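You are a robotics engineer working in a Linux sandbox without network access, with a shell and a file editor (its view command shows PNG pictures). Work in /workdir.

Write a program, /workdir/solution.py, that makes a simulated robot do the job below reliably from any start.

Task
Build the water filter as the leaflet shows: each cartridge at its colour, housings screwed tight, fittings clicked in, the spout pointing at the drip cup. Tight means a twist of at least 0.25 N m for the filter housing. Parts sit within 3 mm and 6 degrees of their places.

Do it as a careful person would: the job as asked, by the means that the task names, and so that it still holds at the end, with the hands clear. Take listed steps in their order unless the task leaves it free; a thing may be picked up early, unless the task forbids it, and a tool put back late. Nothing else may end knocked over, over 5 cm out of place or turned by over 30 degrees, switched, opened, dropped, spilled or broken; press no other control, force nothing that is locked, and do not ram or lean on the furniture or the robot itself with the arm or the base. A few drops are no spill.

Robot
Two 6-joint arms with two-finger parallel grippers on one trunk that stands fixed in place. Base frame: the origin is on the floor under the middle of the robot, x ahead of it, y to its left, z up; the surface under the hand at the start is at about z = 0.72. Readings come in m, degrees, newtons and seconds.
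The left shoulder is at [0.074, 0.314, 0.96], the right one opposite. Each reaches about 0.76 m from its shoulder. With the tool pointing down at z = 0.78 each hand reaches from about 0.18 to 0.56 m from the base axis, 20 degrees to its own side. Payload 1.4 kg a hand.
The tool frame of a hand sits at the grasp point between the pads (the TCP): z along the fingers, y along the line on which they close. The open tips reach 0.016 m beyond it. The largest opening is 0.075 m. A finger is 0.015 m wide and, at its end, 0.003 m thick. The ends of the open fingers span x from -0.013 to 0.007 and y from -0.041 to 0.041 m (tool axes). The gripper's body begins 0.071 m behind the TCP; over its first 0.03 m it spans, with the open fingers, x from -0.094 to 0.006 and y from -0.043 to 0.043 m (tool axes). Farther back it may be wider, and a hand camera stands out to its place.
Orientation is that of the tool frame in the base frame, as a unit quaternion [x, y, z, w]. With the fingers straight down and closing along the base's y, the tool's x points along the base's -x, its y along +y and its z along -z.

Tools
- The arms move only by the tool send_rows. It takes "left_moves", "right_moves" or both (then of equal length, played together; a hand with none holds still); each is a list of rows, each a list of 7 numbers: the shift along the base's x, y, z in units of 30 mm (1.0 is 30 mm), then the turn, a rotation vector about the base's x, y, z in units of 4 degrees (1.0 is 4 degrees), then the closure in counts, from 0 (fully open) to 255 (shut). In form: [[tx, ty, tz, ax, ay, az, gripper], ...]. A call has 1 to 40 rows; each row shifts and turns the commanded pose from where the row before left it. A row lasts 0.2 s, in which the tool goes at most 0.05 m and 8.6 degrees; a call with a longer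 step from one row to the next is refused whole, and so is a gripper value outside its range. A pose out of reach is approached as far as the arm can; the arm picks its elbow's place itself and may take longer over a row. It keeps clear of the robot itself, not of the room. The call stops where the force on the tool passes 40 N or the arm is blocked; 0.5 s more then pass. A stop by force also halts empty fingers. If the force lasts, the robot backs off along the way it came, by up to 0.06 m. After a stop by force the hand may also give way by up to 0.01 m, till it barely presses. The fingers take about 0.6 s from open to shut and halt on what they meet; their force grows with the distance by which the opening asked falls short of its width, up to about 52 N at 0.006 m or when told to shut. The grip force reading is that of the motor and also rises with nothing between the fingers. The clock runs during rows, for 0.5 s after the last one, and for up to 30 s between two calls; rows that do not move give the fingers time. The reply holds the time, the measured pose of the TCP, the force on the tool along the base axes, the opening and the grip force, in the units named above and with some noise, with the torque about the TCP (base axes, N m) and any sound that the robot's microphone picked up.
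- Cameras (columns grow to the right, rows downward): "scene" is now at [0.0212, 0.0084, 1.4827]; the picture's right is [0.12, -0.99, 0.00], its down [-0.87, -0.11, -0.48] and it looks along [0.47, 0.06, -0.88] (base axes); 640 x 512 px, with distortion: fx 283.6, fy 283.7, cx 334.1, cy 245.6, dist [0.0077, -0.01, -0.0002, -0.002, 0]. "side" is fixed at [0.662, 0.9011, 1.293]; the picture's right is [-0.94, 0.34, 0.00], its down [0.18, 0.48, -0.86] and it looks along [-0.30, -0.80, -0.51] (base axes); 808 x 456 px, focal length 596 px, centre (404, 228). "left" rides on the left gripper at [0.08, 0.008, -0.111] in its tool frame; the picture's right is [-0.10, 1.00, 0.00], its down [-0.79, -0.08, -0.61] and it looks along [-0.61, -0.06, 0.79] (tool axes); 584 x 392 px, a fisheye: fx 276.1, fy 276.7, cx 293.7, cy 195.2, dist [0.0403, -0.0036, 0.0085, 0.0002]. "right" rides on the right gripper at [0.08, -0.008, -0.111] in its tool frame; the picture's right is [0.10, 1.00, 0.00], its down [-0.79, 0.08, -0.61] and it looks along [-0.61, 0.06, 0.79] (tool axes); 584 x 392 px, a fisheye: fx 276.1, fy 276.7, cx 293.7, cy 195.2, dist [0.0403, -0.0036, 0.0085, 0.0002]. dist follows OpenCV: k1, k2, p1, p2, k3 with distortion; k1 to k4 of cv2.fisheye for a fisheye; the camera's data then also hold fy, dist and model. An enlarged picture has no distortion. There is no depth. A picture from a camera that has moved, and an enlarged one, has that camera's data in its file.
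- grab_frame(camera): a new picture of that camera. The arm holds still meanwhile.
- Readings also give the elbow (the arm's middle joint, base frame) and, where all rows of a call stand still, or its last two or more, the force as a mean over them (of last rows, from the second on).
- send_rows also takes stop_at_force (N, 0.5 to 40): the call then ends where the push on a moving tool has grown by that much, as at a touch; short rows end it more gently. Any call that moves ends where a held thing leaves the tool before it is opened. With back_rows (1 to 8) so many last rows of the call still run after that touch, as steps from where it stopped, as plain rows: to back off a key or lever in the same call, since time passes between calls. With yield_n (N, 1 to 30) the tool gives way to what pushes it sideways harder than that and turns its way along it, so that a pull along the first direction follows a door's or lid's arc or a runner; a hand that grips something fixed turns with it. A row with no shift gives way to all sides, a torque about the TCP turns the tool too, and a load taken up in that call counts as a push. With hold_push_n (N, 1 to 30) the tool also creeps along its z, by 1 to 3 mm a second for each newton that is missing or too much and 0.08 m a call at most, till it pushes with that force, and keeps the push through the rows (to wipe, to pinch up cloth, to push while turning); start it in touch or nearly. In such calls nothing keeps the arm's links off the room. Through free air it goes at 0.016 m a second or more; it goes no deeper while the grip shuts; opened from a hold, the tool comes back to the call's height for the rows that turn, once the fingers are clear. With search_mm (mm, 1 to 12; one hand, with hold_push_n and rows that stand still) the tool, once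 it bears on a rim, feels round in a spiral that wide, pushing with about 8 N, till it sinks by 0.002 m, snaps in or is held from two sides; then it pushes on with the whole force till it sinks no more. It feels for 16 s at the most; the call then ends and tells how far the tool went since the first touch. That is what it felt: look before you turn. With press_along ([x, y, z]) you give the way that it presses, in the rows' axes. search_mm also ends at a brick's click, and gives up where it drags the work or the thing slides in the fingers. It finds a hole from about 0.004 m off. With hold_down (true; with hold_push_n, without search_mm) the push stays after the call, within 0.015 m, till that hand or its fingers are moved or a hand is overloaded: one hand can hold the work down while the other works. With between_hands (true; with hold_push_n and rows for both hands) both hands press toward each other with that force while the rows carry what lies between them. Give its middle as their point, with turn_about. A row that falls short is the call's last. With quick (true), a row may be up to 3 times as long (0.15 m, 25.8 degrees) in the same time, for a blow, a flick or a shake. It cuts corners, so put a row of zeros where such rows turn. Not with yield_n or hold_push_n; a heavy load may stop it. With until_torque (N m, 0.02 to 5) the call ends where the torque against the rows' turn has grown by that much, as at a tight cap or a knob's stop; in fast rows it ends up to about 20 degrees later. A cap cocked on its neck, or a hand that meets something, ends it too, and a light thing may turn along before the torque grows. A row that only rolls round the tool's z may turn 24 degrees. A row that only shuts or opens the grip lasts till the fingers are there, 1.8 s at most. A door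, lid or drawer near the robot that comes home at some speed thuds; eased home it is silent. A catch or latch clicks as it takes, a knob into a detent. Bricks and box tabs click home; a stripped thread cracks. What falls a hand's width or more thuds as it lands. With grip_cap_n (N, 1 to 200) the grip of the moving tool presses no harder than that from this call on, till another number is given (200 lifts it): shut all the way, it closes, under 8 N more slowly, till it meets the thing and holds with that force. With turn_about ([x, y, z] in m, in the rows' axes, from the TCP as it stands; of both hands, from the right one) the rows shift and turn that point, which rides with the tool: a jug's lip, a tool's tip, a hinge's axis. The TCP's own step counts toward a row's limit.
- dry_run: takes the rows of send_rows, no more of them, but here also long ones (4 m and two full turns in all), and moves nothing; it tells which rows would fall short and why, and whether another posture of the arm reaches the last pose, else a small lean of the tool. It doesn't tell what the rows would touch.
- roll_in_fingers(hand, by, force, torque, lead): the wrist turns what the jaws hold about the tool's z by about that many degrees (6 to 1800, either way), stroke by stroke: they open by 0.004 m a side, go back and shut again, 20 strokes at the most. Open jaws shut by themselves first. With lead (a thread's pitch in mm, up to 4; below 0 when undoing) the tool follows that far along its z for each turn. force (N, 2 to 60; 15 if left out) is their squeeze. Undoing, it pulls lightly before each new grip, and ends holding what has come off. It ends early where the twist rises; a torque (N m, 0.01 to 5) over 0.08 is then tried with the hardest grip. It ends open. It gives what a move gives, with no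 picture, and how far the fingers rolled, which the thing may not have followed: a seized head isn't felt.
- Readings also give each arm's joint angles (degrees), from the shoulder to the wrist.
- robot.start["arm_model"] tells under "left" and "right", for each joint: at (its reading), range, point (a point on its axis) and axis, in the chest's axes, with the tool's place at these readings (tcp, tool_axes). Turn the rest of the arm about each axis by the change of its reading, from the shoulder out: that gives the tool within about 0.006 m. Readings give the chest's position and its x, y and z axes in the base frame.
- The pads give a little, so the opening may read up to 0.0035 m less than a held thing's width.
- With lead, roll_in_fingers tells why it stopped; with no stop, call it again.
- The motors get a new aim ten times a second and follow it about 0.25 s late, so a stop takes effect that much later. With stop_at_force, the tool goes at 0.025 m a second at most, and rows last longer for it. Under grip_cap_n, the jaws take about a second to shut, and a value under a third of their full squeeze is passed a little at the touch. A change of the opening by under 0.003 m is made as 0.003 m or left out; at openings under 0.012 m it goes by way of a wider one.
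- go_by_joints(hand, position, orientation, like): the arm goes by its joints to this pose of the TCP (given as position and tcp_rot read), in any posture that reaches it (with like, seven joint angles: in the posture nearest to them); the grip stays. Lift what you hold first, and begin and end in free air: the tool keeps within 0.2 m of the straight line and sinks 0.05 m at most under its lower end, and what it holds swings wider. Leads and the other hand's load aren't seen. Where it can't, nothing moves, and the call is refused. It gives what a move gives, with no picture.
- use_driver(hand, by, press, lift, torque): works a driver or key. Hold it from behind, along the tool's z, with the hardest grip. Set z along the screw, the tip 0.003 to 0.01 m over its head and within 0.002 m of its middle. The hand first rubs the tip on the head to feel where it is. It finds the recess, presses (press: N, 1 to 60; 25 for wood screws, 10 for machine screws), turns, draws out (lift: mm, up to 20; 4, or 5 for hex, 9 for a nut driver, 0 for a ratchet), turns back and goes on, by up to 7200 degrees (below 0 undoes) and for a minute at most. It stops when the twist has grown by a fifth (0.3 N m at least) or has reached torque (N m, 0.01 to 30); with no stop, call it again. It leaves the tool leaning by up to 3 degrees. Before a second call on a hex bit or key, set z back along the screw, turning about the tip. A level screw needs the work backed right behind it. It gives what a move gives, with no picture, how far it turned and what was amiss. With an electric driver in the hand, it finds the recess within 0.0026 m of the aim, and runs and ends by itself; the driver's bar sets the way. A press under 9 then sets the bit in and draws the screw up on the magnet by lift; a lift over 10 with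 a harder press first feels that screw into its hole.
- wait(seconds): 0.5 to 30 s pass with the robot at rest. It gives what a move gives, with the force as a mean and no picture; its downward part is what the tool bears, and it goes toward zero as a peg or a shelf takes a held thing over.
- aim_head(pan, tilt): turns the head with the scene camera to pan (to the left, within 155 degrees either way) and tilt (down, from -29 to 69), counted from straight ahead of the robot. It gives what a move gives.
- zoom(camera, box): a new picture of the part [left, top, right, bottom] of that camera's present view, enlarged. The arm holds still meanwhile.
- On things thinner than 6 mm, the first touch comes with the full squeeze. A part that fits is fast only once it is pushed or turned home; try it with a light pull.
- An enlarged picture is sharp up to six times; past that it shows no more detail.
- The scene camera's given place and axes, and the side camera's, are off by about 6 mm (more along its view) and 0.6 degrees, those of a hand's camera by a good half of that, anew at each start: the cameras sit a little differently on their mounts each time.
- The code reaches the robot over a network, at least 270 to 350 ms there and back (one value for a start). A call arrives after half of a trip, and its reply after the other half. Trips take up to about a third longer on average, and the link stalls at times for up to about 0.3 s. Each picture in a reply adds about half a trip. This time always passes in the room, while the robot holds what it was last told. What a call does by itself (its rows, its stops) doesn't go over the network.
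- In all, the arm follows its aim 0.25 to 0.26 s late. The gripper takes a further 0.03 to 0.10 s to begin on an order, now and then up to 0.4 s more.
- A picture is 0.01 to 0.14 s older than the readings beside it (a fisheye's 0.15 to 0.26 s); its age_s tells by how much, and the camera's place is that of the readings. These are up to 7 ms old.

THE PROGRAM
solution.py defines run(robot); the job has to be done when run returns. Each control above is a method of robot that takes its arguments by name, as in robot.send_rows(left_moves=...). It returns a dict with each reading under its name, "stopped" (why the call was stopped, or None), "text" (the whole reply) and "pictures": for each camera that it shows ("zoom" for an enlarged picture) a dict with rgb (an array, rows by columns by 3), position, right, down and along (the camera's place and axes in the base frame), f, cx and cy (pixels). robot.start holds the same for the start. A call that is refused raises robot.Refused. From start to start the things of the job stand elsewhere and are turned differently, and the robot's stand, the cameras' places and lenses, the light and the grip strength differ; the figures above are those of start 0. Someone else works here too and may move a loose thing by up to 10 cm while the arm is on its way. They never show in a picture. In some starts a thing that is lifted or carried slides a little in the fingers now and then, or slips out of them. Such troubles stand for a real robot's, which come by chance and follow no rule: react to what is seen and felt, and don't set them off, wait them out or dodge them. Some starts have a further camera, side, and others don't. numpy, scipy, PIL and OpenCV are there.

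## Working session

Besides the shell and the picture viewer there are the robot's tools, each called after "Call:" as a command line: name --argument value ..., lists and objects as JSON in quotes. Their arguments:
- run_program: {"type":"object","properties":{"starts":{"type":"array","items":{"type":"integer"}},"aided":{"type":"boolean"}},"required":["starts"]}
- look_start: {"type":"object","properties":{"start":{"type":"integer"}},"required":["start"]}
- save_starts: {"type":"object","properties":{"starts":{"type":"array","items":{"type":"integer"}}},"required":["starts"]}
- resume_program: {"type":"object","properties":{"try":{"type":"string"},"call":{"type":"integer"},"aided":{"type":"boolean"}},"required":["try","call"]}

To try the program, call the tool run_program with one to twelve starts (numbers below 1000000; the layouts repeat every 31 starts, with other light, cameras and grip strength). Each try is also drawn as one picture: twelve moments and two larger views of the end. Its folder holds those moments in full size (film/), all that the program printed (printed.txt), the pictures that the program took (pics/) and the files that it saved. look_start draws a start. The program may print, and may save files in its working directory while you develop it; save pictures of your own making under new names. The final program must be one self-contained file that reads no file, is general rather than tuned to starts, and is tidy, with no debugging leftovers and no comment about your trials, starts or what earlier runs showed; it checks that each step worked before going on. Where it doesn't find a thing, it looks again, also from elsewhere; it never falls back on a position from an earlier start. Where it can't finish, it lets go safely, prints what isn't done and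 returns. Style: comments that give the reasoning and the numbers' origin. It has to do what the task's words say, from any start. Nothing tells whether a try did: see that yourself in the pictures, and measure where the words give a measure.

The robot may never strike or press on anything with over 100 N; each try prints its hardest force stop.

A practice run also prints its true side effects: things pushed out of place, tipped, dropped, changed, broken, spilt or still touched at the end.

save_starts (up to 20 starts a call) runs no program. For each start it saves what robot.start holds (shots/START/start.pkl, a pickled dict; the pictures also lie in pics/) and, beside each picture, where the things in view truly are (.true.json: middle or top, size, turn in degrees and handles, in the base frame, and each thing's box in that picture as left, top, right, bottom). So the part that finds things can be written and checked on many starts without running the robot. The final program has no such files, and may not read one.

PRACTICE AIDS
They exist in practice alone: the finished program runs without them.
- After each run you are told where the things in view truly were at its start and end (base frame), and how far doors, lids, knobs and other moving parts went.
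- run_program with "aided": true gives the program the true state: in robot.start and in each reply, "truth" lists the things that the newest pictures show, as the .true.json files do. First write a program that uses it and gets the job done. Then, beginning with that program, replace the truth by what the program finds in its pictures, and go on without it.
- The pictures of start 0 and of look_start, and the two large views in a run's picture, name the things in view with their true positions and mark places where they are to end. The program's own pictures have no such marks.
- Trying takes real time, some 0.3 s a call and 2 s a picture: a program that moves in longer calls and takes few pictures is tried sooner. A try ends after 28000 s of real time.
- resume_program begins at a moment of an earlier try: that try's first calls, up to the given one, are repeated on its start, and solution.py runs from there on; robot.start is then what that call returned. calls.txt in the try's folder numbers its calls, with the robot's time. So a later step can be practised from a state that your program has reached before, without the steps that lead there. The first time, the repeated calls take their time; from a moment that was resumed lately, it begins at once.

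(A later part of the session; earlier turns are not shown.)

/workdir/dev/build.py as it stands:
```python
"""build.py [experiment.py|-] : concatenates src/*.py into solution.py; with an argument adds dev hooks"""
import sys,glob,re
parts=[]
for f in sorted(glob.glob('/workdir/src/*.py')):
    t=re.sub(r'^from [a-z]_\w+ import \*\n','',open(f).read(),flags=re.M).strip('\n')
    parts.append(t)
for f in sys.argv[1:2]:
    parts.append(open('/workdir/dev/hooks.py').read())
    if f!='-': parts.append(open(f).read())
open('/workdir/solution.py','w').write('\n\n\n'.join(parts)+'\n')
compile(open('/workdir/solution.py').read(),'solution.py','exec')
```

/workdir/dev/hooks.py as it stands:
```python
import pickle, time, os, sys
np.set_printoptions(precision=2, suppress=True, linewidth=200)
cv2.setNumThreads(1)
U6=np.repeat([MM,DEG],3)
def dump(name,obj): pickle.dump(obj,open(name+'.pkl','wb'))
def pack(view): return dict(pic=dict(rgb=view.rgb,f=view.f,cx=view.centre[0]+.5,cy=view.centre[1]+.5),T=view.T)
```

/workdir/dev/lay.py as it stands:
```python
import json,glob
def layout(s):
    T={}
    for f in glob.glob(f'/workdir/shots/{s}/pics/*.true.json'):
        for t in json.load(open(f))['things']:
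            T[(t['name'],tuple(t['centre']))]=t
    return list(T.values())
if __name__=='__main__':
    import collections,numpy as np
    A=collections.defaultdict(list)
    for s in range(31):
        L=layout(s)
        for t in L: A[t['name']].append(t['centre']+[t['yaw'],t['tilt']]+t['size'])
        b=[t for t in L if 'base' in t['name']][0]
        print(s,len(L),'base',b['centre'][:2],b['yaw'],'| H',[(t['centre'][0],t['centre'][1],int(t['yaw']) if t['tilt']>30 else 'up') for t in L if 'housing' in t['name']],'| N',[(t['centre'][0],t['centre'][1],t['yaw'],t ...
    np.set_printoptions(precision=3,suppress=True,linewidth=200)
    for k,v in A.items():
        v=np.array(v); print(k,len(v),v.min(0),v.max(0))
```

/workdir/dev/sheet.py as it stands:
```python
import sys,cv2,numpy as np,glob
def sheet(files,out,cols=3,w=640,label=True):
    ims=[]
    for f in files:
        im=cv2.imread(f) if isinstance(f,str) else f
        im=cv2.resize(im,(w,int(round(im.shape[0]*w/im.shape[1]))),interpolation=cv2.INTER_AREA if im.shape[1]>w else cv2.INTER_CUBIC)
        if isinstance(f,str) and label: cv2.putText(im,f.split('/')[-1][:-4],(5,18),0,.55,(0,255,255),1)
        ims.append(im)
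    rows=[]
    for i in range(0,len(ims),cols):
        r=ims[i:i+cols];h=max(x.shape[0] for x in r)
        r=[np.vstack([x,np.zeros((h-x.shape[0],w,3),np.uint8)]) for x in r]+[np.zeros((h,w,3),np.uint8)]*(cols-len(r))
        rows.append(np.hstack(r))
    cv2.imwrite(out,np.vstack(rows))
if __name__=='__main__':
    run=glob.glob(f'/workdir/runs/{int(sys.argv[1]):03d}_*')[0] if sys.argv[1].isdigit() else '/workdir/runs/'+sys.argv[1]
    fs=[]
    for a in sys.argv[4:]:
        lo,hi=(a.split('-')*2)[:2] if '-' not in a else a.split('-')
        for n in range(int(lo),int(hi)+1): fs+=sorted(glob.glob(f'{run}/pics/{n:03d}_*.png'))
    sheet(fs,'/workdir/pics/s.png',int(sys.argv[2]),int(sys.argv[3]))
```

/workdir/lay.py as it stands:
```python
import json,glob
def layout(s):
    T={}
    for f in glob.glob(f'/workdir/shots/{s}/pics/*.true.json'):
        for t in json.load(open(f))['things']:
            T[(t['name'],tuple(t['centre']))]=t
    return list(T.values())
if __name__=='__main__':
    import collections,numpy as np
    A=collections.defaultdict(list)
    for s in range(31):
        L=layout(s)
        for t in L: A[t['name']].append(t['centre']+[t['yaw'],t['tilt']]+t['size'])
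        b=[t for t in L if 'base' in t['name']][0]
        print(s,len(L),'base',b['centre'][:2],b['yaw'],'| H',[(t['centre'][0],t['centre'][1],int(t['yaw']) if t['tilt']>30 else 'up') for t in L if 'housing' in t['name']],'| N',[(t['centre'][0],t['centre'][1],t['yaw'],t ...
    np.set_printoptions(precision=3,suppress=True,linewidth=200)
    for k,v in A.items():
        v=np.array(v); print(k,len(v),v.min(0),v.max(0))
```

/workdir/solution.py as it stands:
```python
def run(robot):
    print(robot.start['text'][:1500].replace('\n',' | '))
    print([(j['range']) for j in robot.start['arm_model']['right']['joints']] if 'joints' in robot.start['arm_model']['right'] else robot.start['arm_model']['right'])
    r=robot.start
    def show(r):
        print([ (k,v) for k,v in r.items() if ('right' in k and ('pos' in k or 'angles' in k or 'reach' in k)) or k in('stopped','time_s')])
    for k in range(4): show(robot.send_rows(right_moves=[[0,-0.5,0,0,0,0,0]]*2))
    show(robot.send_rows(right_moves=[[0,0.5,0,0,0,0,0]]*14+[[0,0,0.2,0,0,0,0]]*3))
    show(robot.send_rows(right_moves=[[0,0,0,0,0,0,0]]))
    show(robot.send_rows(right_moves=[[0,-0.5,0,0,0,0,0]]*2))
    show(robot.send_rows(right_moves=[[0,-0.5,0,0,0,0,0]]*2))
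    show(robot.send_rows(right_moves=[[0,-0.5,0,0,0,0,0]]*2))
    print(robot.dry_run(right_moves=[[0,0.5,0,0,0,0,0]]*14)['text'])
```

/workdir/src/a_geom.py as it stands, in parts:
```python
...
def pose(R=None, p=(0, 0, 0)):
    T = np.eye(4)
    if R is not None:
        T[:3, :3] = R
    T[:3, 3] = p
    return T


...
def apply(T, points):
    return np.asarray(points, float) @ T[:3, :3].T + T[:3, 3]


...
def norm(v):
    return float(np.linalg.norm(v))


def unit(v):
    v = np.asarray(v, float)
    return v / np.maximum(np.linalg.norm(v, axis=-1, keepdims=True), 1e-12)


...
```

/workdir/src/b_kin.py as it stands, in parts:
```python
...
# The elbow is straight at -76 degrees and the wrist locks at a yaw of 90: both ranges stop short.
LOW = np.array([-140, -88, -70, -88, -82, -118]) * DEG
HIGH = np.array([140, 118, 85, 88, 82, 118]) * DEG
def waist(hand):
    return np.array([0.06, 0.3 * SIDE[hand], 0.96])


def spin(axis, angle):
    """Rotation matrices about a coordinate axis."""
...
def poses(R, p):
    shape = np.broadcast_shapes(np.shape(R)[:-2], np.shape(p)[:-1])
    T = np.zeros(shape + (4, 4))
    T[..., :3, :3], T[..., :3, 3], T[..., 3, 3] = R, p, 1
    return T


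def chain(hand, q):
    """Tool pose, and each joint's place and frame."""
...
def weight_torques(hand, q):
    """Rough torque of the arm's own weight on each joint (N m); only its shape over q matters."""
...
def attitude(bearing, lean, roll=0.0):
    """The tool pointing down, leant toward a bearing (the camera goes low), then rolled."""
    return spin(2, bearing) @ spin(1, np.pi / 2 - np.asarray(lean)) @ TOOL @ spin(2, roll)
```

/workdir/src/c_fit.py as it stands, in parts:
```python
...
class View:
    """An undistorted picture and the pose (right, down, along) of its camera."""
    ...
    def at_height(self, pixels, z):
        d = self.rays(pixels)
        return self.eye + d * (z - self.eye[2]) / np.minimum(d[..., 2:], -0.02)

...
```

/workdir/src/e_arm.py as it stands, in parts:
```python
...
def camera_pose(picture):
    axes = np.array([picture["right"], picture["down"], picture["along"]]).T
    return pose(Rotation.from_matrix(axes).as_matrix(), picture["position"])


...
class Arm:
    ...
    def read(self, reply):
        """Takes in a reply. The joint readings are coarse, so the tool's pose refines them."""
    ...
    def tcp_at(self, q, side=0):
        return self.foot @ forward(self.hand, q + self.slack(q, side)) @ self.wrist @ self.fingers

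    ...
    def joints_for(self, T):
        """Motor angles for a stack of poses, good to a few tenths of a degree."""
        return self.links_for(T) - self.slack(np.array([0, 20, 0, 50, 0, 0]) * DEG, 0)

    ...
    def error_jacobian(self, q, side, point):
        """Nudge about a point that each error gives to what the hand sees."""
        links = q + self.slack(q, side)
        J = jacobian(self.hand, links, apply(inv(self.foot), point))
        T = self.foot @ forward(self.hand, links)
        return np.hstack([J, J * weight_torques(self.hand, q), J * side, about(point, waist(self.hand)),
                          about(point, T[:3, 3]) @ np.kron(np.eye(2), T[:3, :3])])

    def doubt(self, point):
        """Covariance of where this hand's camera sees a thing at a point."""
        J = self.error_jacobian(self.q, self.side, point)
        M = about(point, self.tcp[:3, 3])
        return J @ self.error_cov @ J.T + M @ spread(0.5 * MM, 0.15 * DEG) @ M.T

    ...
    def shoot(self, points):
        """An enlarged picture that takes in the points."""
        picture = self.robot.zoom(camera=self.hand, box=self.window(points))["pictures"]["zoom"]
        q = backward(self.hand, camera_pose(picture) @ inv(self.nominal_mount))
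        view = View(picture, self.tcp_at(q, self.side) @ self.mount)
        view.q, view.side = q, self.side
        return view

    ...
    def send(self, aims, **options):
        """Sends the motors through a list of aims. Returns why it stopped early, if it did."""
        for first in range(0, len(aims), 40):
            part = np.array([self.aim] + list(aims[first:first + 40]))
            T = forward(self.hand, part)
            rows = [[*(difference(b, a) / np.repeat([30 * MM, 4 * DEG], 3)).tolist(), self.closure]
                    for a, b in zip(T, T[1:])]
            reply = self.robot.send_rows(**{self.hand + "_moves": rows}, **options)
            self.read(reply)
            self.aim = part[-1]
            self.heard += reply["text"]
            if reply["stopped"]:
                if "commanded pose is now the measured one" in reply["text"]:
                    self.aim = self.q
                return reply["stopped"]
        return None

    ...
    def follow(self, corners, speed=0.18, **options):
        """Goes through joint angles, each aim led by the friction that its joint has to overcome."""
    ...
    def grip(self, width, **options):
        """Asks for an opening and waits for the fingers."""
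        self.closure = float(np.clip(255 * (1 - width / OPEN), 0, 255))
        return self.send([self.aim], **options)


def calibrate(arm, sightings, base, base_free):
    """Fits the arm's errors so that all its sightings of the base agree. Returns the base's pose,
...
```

```bash
cd /workdir && cat > /tmp/a.py <<'E'
import sys;sys.path[:0]=['/workdir/dev']
from util import *
from e_arm import *
L=pickle.load(open('runs/009_start9/log.pkl','rb'))
for h,q0,q,qq,aim in L['moves']:
    print(h,'dir',np.sign(q-q0).astype(int),'aim-q',((aim-qq)/DEG).round(2),'miss',((qq-q)/DEG).round(2),'tau',weight_torques(h,q)[1:4].round(1), 'q2',round(q[2]/DEG))
E
python3 /tmp/a.py
```

```text
left dir [ 1  1 -1 -1 -1 -1] aim-q [-0.11  0.55 -0.74 -0.37 -0.26 -0.62] miss [ 0.33  0.18  0.09 -0.18 -0.24  0.17] tau [5.6 5.  0.7] q2 24
left dir [-1  1 -1  1  1 -1] aim-q [-0.07  0.64 -0.61  0.88  0.43 -0.29] miss [-0.15  0.25 -0.05 -0.33  0.07 -0.16] tau [8.9 5.3 0.9] q2 -25
left dir [ 1  1  1  1  1 -1] aim-q [ 0.24  0.93 -0.17  0.82  0.44 -0.54] miss [-0.02 -0.08  0.81 -0.27  0.06  0.09] tau [ 8.1  4.3 -0.2] q2 -19
left dir [-1 -1 -1 -1  1  1] aim-q [-0.25 -0.73 -0.04 -0.65  0.44  0.5 ] miss [ 0.03 -0.12 -0.6   0.1   0.06 -0.05] tau [8.1 4.6 0.2] q2 -24
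left dir [ 1  1 -1 -1 -1  1] aim-q [ 0.25  0.73  0.1  -0.57 -0.39  0.53] miss [-0.03  0.23 -0.75  0.02 -0.11 -0.08] tau [10.2  4.9  0.5] q2 -44
left dir [ 1 -1  1  1 -1  1] aim-q [ 0.41 -0.98  0.59  0.68 -0.6   0.46] miss [-0.19  0.21  0.05 -0.13  0.1  -0.01] tau [6.4 4.5 0.1] q2 -6
left dir [-1 -1  1 -1  1  1] aim-q [-0.09 -0.62  0.32 -0.93  0.43  0.38] miss [-0.13 -0.12  0.33  0.38  0.07  0.07] tau [5.6 5.1 0.8] q2 21
left dir [ 1 -1  1 -1 -1  1] aim-q [ 0.53 -0.95  0.62 -0.44 -0.79  0.77] miss [-0.31  0.38  0.04 -0.11  0.29 -0.32] tau [2.3 5.3 1. ] q2 52
left dir [ 1  1 -1 -1 -1  1] aim-q [ 0.54  0.62 -0.37 -0.73 -0.83  0.94] miss [-0.32  0.1  -0.29  0.18  0.33 -0.49] tau [5.4 5.5 1.3] q2 33
left dir [ 1 -1  1  1 -1  1] aim-q [ 0.27 -0.79  0.42  0.98 -0.52  0.52] miss [-0.05  0.16  0.23 -0.43  0.02 -0.07] tau [3.7 5.  0.8] q2 42
left dir [-1 -1 -1  1  1 -1] aim-q [-0.94 -0.5  -0.54 -0.42  1.24 -0.95] miss [ 0.72 -0.12 -0.12  0.97 -0.74  0.5 ] tau [3.4 5.7 1.2] q2 33
left dir [-1  1 -1  1  1 -1] aim-q [-0.39  0.88 -0.74  0.97  0.52 -0.73] miss [ 0.17 -0.11  0.09 -0.42 -0.02  0.28] tau [6.4 4.8 0.4] q2 -9
left dir [-1  1  1 -1 -1  1] aim-q [-0.26  0.67  0.88 -1.12 -0.25  0.41] miss [-0.12  0.24 -0.2   0.5  -0.32  0.07] tau [7.9 5.5 1.2] q2 7
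left dir [-1  1  1 -1  1 -1] aim-q [-0.29  0.69  0.42 -0.71  0.79 -0.52] miss [-0.09  0.08  0.26  0.09 -0.22  0.1 ] tau [5.2 5.5 1.3] q2 36
left dir [-1  1  1 -1  1 -1] aim-q [-0.18  0.65  0.64 -0.89  0.33 -0.22] miss [-0.2   0.26  0.04  0.28  0.24 -0.1 ] tau [7.8 5.6 1.3] q2 10
left dir [-1  1  1 -1 -1  1] aim-q [-0.13  0.56  0.79 -1.03 -0.35  0.12] miss [-0.11  0.28 -0.11  0.41 -0.23 -0.03] tau [8.  5.4 1. ] q2 1
right dir [-1  1  1 -1  1 -1] aim-q [-0.34  0.26  0.8  -0.71  0.6  -0.28] miss [ 0.12  0.39 -0.16  0.16 -0.1  -0.17] tau [3.9 4.8 0.4] q2 27
right dir [-1  1  1 -1 -1  1] aim-q [-0.21  0.42  0.49 -0.68 -0.64  0.41] miss [-0.01  0.26  0.15  0.13  0.14  0.04] tau [4.5 4.6 0.3] q2 28
right dir [ 1 -1  1 -1 -1 -1] aim-q [-0.05 -0.54  0.68 -0.75 -0.21 -0.63] miss [ 0.27 -0.06 -0.02  0.2  -0.29  0.18] tau [3.  5.5 1.1] q2 46
right dir [ 1  1 -1 -1 -1 -1] aim-q [-0.06  0.4  -0.55 -0.29 -0.14 -0.65] miss [ 0.28  0.31 -0.11 -0.26 -0.36  0.2 ] tau [5.1 5.4 1.3] q2 39
right dir [-1  1 -1  1  1  1] aim-q [-0.34  1.27 -1.77  1.26  0.69  0.66] miss [ 0.12 -0.46  1.11 -0.71 -0.19 -0.21] tau [7.2 5.5 1.1] q2 0
right dir [ 1  1 -1  1  1 -1] aim-q [ 0.26  0.29 -0.11  0.46  0.52 -0.54] miss [-0.04  0.55 -0.53  0.09 -0.02  0.09] tau [ 7.8  4.2 -0.3] q2 -14
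right dir [-1 -1  1 -1  1 -1] aim-q [-0.41 -0.23  0.06 -0.3   0.48 -0.75] miss [ 0.19 -0.37  0.58 -0.25  0.02  0.3 ] tau [2.9 4.7 0.3] q2 21
right dir [ 1  1 -1 -1 -1  1] aim-q [ 0.2   1.15 -1.29 -0.13 -0.71  0.45] miss [ 0.02 -0.38  0.65 -0.42  0.21 -0.  ] tau [6.4 4.5 0.1] q2 -6
right dir [ 1 -1  1 -1  1  1] aim-q [ 0.25 -0.83  0.2  -0.28  0.6   0.69] miss [-0.03  0.1   0.46 -0.27 -0.1  -0.24] tau [5.6 5.3 0.9] q2 19
right dir [-1 -1  1 -1 -1  1] aim-q [-0.54 -0.62  0.67 -0.76 -0.17  0.2 ] miss [ 0.32  0.03 -0.01  0.21 -0.33  0.25] tau [2.7 5.5 1.1] q2 49
right dir [-1  1 -1  1  1  1] aim-q [-0.33  0.83 -0.88  0.64  0.58  0.1 ] miss [ 0.11 -0.01  0.24 -0.09 -0.08  0.35] tau [ 7.4  4.4 -0. ] q2 -14
right dir [ 1  1 -1 -1 -1 -1] aim-q [-0.04  0.49  0.28 -0.75 -0.3  -0.86] miss [ 0.26  0.45 -0.93  0.2  -0.2   0.41] tau [9.9 5.1 0.7] q2 -41
right dir [ 1  1  1 -1  1  1] aim-q [ 0.14  0.45  0.73 -0.74  0.65  0.38] miss [ 0.27  0.38 -0.08  0.11 -0.06  0.12] tau [6.9 5.3 0.9] q2 13
right dir [ 1  1  1 -1 -1  1] aim-q [ 0.17  0.49  0.36 -0.39 -0.42  0.44] miss [ 0.23  0.23  0.29 -0.24 -0.18  0.06] tau [4.6 5.5 1.3] q2 43
right dir [ 1  1  1 -1 -1  1] aim-q [ 0.25  0.56  0.59 -0.85 -0.49  0.33] miss [ 0.15  0.33  0.06  0.23 -0.1   0.09] tau [7.9 5.5 1.3] q2 12
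right dir [ 1  1  1 -1 -1  1] aim-q [ 0.27  0.55  0.38 -0.41 -0.65  0.07] miss [ 0.13  0.19  0.27 -0.22  0.05  0.1 ] tau [5.  5.4 1.3] q2 39
```

```bash
cd /workdir
ls runs/005_start0/pics/*.png | xargs -n1 basename | tr '\n' ' '; python3 - <<'E'
import sys;sys.path[:0]=['/workdir/dev']
from sheet import sheet
import glob
fs=sorted(glob.glob('/workdir/runs/005_start0/pics/*zoom.png'))
print(len(fs))
sheet(fs,'/workdir/pics/s.png',5,380)
E
```

```text
000_left.png 000_right.png 000_scene.png 000_side.png 002_zoom.png 003_zoom.png 004_zoom.png 005_zoom.png 006_zoom.png 007_zoom.png 009_zoom.png 010_zoom.png 011_zoom.png 012_zoom.png 013_zoom.png 014_zoom.png 015_zoom.png 016_zoom.png 017_zoom.png 020_zoom.png 022_zoom.png 025_zoom.png 026_zoom.png 027_zoom.png 028_zoom.png 029_left.png 21
```

View /workdir/pics/s.png

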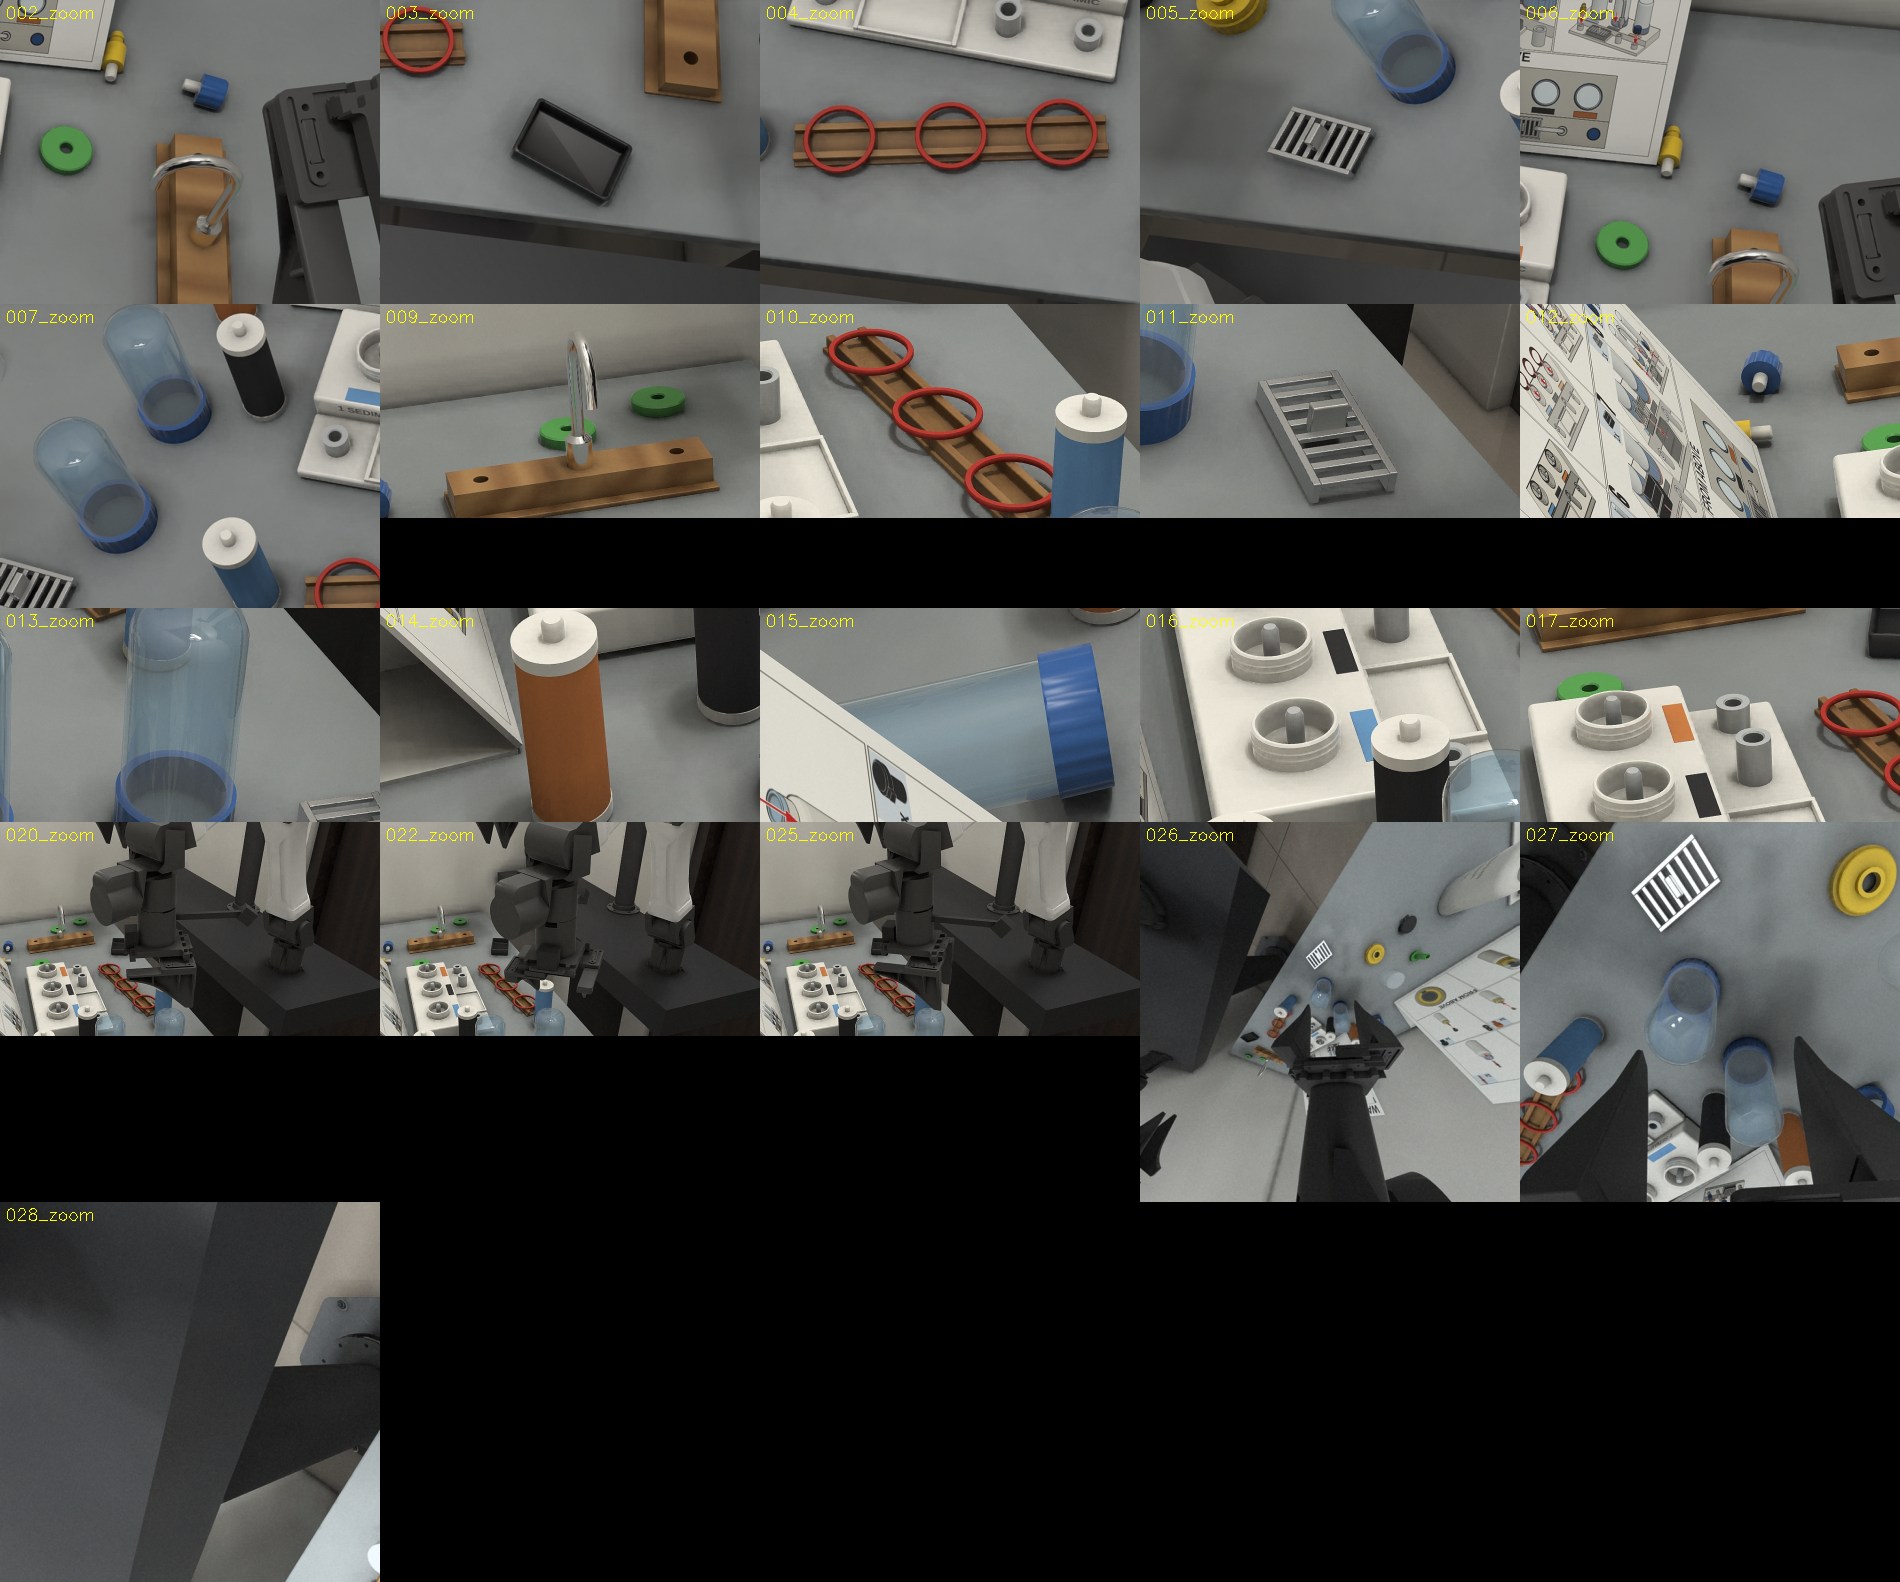

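```bash
cd /workdir && python3 - <<'E'
import re
p='src/e_arm.py';t=open(p).read()
t=t.replace('''            if reply["stopped"]:
                if "commanded pose is now the measured one" in reply["text"]:
                    self.aim = self.q
                return reply["stopped"]
''','''            if reply["stopped"] or "out of reach" in reply["text"]:
                self.aim = self.q       # a call that ends early leaves the aim where the arm is
                return reply["stopped"] or "out of reach"
''')
open(p,'w').write(t)
p='src/b_kin.py';t=open(p).read()
t=t.replace("LOW = np.array([-140, -88, -70,","LOW = np.array([-140, -88, -58,")
open(p,'w').write(t)
import sys;sys.path[:0]=['dev']
from util import *
import json
j=json.load(open('runs/005_start0/pics/002_zoom.json'));print(j)
E
cat runs/005_start0/pics/002_zoom.json | head -c 600; python3 dev/lay.py | head -31
```

```text
{'position': [0.0212, 0.0084, 1.4827], 'right': [0.1245, -0.9922, 0.0], 'down': [-0.8718, -0.1094, -0.4776], 'along': [0.4738, 0.0595, -0.8786], 'f': 1698.3, 'cx': -253.6, 'cy': 350.5, 'age_s': 0.095}
{"position": [0.0212, 0.0084, 1.4827], "right": [0.1245, -0.9922, 0.0], "down": [-0.8718, -0.1094, -0.4776], "along": [0.4738, 0.0595, -0.8786], "f": 1698.3, "cx": -253.6, "cy": 350.5, "age_s": 0.095}0 16 base [0.483, 0.079] -94.0 | H [(0.355, 0.361, 'up'), (0.463, 0.343, 'up'), (0.663, 0.407, -4)] | N [(0.606, -0.161, 82.0, 90)]
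1 16 base [0.418, 0.067] -96.0 | H [(0.276, 0.451, 134), (0.5, 0.264, 'up'), (0.479, 0.426, 38)] | N [(0.493, -0.258, -42.0, 90)]
2 16 base [0.451, 0.015] -96.0 | H [(0.296, 0.381, 133), (0.431, 0.346, -101), (0.57, 0.324, -153)] | N [(0.522, -0.404, -20.0, 90)]
3 16 base [0.414, 0.078] -88.0 | H [(0.276, 0.451, 171), (0.417, 0.376, -81), (0.556, 0.358, -108)] | N [(0.345, -0.134, 48.0, 90)]
4 16 base [0.41, 0.01] -90.0 | H [(0.312, 0.31, 'up'), (0.395, 0.292, 'up'), (0.608, 0.324, 27)] | N [(0.412, -0.231, 111.0, 90)]
5 16 base [0.46, 0.01] -90.0 | H [(0.322, 0.329, 5), (0.531, 0.407, -175), (0.511, 0.325, 'up')] | N [(0.375, -0.159, 47.0, 90)]
6 16 base [0.398, 0.049] -98.0 | H [(0.249, 0.466, 101), (0.387, 0.417, -163), (0.549, 0.428, -140)] | N [(0.579, -0.193, -70.0, 90)]
7 16 base [0.438, 0.061] -87.0 | H [(0.268, 0.372, -111), (0.377, 0.358, 'up'), (0.599, 0.384, 84)] | N [(0.446, -0.164, -68.0, 90)]
8 16 base [0.436, 0.059] -88.0 | H [(0.298, 0.434, 124), (0.432, 0.404, -94), (0.547, 0.396, 69)] | N [(0.332, -0.034, 157.0, 90)]
9 16 base [0.461, -0.053] 90.0 | H [(0.298, 0.361, 80), (0.415, 0.228, 'up'), (0.577, 0.299, -155)] | N [(0.358, -0.495, -9.0, 90)]
10 16 base [0.46, 0.01] -90.0 | H [(0.265, 0.256, 'up'), (0.409, 0.392, 168), (0.604, 0.347, 166)] | N [(0.589, -0.335, 109.0, 90)]
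11 16 base [0.463, 0.017] -90.0 | H [(0.334, 0.381, -158), (0.479, 0.38, -130), (0.628, 0.362, -40)] | N [(0.517, -0.303, -120.0, 79)]
12 16 base [0.487, -0.012] 92.0 | H [(0.302, 0.391, 99), (0.443, 0.305, 'up'), (0.535, 0.308, 11)] | N [(0.452, -0.38, 158.0, 90)]
13 16 base [0.413, -0.031] -82.0 | H [(0.27, 0.309, 163), (0.397, 0.339, 33), (0.529, 0.342, 152)] | N [(0.329, -0.198, 171.0, 90)]
14 16 base [0.419, 0.07] -93.0 | H [(0.321, 0.357, 'up'), (0.438, 0.385, 45), (0.652, 0.349, -154)] | N [(0.249, -0.228, 152.0, 90)]
15 16 base [0.485, 0.077] -95.0 | H [(0.366, 0.425, 80), (0.461, 0.39, 'up'), (0.684, 0.355, -58)] | N [(0.228, -0.038, -152.0, 90)]
16 16 base [0.456, 0.07] 76.0 | H [(0.359, 0.374, 94), (0.529, 0.32, 'up'), (0.52, 0.433, 28)] | N [(0.543, -0.235, 79.0, 90)]
17 16 base [0.484, -0.049] -95.0 | H [(0.33, 0.363, 58), (0.452, 0.35, 'up'), (0.648, 0.356, 142)] | N [(0.294, -0.268, 178.0, 90)]
18 16 base [0.427, 0.036] -87.0 | H [(0.31, 0.366, 28), (0.443, 0.305, 'up'), (0.476, 0.389, 124)] | N [(0.501, -0.35, 95.0, 90)]
19 16 base [0.439, 0.046] -93.0 | H [(0.304, 0.324, 65), (0.4, 0.325, 'up'), (0.595, 0.371, -50)] | N [(0.186, 0.004, -127.0, 90)]
20 16 base [0.463, 0.066] -88.0 | H [(0.364, 0.441, -162), (0.502, 0.445, 60), (0.622, 0.298, -140)] | N [(0.362, -0.188, 12.0, 90)]
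21 16 base [0.459, -0.012] -86.0 | H [(0.319, 0.269, -90), (0.409, 0.363, 135), (0.615, 0.315, 8)] | N [(0.233, -0.228, -103.0, 90)]
22 16 base [0.473, 0.02] -81.0 | H [(0.336, 0.367, -103), (0.473, 0.396, 162), (0.633, 0.306, -6)] | N [(0.463, -0.175, -41.0, 90)]
23 16 base [0.428, 0.017] -88.0 | H [(0.397, 0.377, 14), (0.464, 0.296, 'up'), (0.554, 0.364, 100)] | N [(0.177, -0.264, 41.0, 90)]
24 16 base [0.494, 0.014] -92.0 | H [(0.326, 0.335, 2), (0.443, 0.305, 'up'), (0.6, 0.316, 108)] | N [(0.515, -0.214, -120.0, 90)]
25 16 base [0.477, -0.008] -90.0 | H [(0.352, 0.337, 'up'), (0.442, 0.339, -55), (0.606, 0.343, -69)] | N [(0.228, 0.015, -62.0, 90)]
26 16 base [0.443, 0.01] -91.0 | H [(0.411, 0.399, -20), (0.426, 0.295, 'up'), (0.57, 0.376, 103)] | N [(0.323, -0.385, 114.0, 90)]
27 16 base [0.437, 0.043] -90.0 | H [(0.252, 0.436, 116), (0.413, 0.364, 149), (0.609, 0.411, -74)] | N [(0.446, -0.183, 16.0, 90)]
28 16 base [0.475, 0.0] -93.0 | H [(0.356, 0.394, -38), (0.432, 0.292, 'up'), (0.599, 0.284, -167)] | N [(0.427, -0.355, 35.0, 90)]
29 16 base [0.491, 0.032] -92.0 | H [(0.317, 0.303, 'up'), (0.443, 0.305, 'up'), (0.528, 0.358, 42)] | N [(0.299, -0.374, 153.0, 90)]
30 16 base [0.404, 0.041] -86.0 | H [(0.235, 0.39, -106), (0.388, 0.42, 12), (0.528, 0.388, 136)] | N [(0.418, -0.308, -110.0, 90)]
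```

```bash
cd /workdir && cat > dev/x2.py <<'E'
def ball(c,r): return np.array(c)+r*np.vstack([np.eye(3),-np.eye(3)])
def candidates(arm,B,n,rng,far=.45,zs=(.95,1.03),box=((.2,.48),(-.08,.3))):
    h=arm.hand;s=SIDE[h];cand=[]
    for _ in range(40):
        N=2000
        p=np.stack([rng.uniform(*box[0],N),rng.uniform(*box[1],N)*s,rng.uniform(*zs,N)],1);d=p-waist(h)
        T=poses(attitude(np.arctan2(d[:,1],d[:,0])+rng.uniform(-70,70,N)*DEG,rng.uniform(-15,50,N)*DEG,rng.uniform(-70,70,N)*DEG),p);q=arm.joints_for(T)
        C=T@arm.mount;c=np.einsum('nji,nj->ni',C[:,:3,:3],B-C[:,:3,3]);_,pl,_=chain(h,np.nan_to_num(q))
        ok=np.all(q>LOW+6*DEG,1)&np.all(q<HIGH-6*DEG,1)&(c[:,2]>0)&(abs(c[:,0]/c[:,2])<.6)&(c[:,1]/c[:,2]>-.9)&(c[:,1]/c[:,2]<-.25)&(C[:,2,3]>.94)&(np.linalg.norm(c,axis=1)<far)&(pl[:,4,1]>-.34)&(C[:,1,3]>-.38)
        cand+=list(q[ok])
        if len(cand)>n: break
    return cand[:n]
def run(robot):
    truth=robot.start['truth']
    t=[t for t in truth if 'base' in t['name']][0]
    base=pose(spin(2,t['yaw']*DEG),np.array(t['centre'])*[1,1,0]+[0,0,.72]);B=base[:3,3]+[0,0,.03]
    A={h:Arm(robot,h) for h in SIDE};log=dict(views=[],fingers=[],close=[],calib=[],sight={},truth=truth,start=robot.start['pictures'])
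    park={h:pose(attitude(-10*s*DEG,20*DEG),[0.25,0.27*s,1.02]) for h,s in SIDE.items()}
    for h in SIDE: A[h].follow([A[h].joints_for(park[h])])
    corners=apply(base,[[x,y,.03] for x in (-.16,.16) for y in (-.1,.1)])
    first=abs(t['centre'][0]-.483)+abs(t['centre'][1]-.079)<.002
    for h,s in SIDE.items():
        arm=A[h];S=[];rng=np.random.default_rng(1);cand=candidates(arm,B,150,rng)
        Js=[arm.error_jacobian(q,np.zeros(6),B)/np.r_[[.6*MM]*3,[.15*DEG]*3][:,None]*ERROR_SIZE for q in cand];H=np.eye(30);chosen=[]
        for _ in range(10):
            k=int(np.argmax([np.linalg.slogdet(H+J.T@J)[1] for J in Js]));H+=Js[k].T@Js[k];chosen.append(cand[k])
        while chosen:
            q=chosen.pop(int(np.argmin([norm(c-arm.q) for c in chosen])))
            r=arm.follow([q],.25)
            v=arm.shoot(corners);f=fit(v,BASE,base,arm.doubt(base[:3,3])*2)
            if r or f.support<.6: print(h,r,f.support)
            if f.support>.6: S.append((v.q,v.side,inv(v.T)@f.T,f.cov));calibrate(arm,S,base,False);log['calib'].append(dict(pack(v),hand=h,base=f.T))
        log['sight'][h]=S
        for k,(x,y,z,lean,bear) in enumerate(((.34,.10,1.0,15,-20),(.24,.10,.98,-10,-20),(.24,.33,.98,-10,0),(.42,.33,1.0,20,0),(.44,.22,1.02,32,10))):
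            T=pose(attitude(bear*s*DEG,lean*DEG),[x,y*s-(s<0)*(y>.3)*-.05,z]);q=arm.joints_for(T)
            if not np.all(q>LOW): print('skip',k);continue
            r=arm.follow([q],.25)
            if r: print(r)
            for a,b in ((-1.15,.05),(-.05,1.15)):
                v=arm.shoot(apply(arm.tcp@arm.mount,[[a,-.95,1],[b,.25,1]]));log['views'].append(dict(pack(v),hand=h,tcp=arm.tcp,k=k))
            if k in (1,2,3):
                if k==2: arm.grip(.03)
                v=arm.shoot(apply(arm.tcp,[[0,-.065,-.03],[0,.065,-.03],[0,0,.025]]));log['fingers'].append(dict(pack(v),hand=h,tcp=v.T@inv(arm.mount),opening=arm.opening))
                if k==2: arm.grip(OPEN)
        if first:
            pic=robot.start['pictures']['scene'];v=View(dict(rgb=pic['rgb'],f=1698.3,cx=-253.6,cy=350.5),camera_pose(pic))
            knob=v.at_height(np.array([207,92])*640/380,.734);spout=v.at_height(np.array([207,235])*640/380,.75)
            names={'left':[('grid',(.282,.417,.733),.06),('sed',(.304,.233,.777),.08),('carbon',(.484,.269,.777),.08),('hstand',(.355,.361,.785),.09),('hlie',(.663,.407,.748),.09),('ring',(.312,.158,.734),.05),('leaflet',(.68,.06,.85),.25)],
                   'right':[('cup',(.264,-.138,.73),.06),('rack',(.326,.071,.73),.16),('disc',(.502,-.12,.725),.04),('nipple',(.606,-.161,.73),.04),('knob',knob,.045),('spout',spout+[0,0,.04],.11),('frame',apply(base,[-.0375,-.05,.02]),.07)]}[h]
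            for name,c,r in names:
                c=np.array(c);cand=candidates(arm,c,60,rng,far=.36 if r<.2 else .5,zs=(.93,1.0),box=((.2,.54),(-.08,.42)))
                if len(cand)<3: print('few',name);continue
                E=np.array([unit((arm.tcp_at(q)@arm.mount)[:3,3]-c) for q in cand]);ch=[int(np.argmax(E[:,2]))]
                for _ in range(2): ch.append(int(np.argmin((E@E[ch].T).max(1))))
                for k in ch:
                    r_=arm.follow([cand[k]],.25)
                    if r_: print(name,r_)
                    v=arm.shoot(ball(c,r));log['close'].append(dict(pack(v),hand=h,name=name,c=c,doubt=arm.doubt(c)))
        arm.follow([arm.joints_for(park[h])],.25)
        log[h]=arm.error
    log['base']=base;dump('log',log)
E
python3 dev/build.py dev/x2.py
```

```text
(no output)
```

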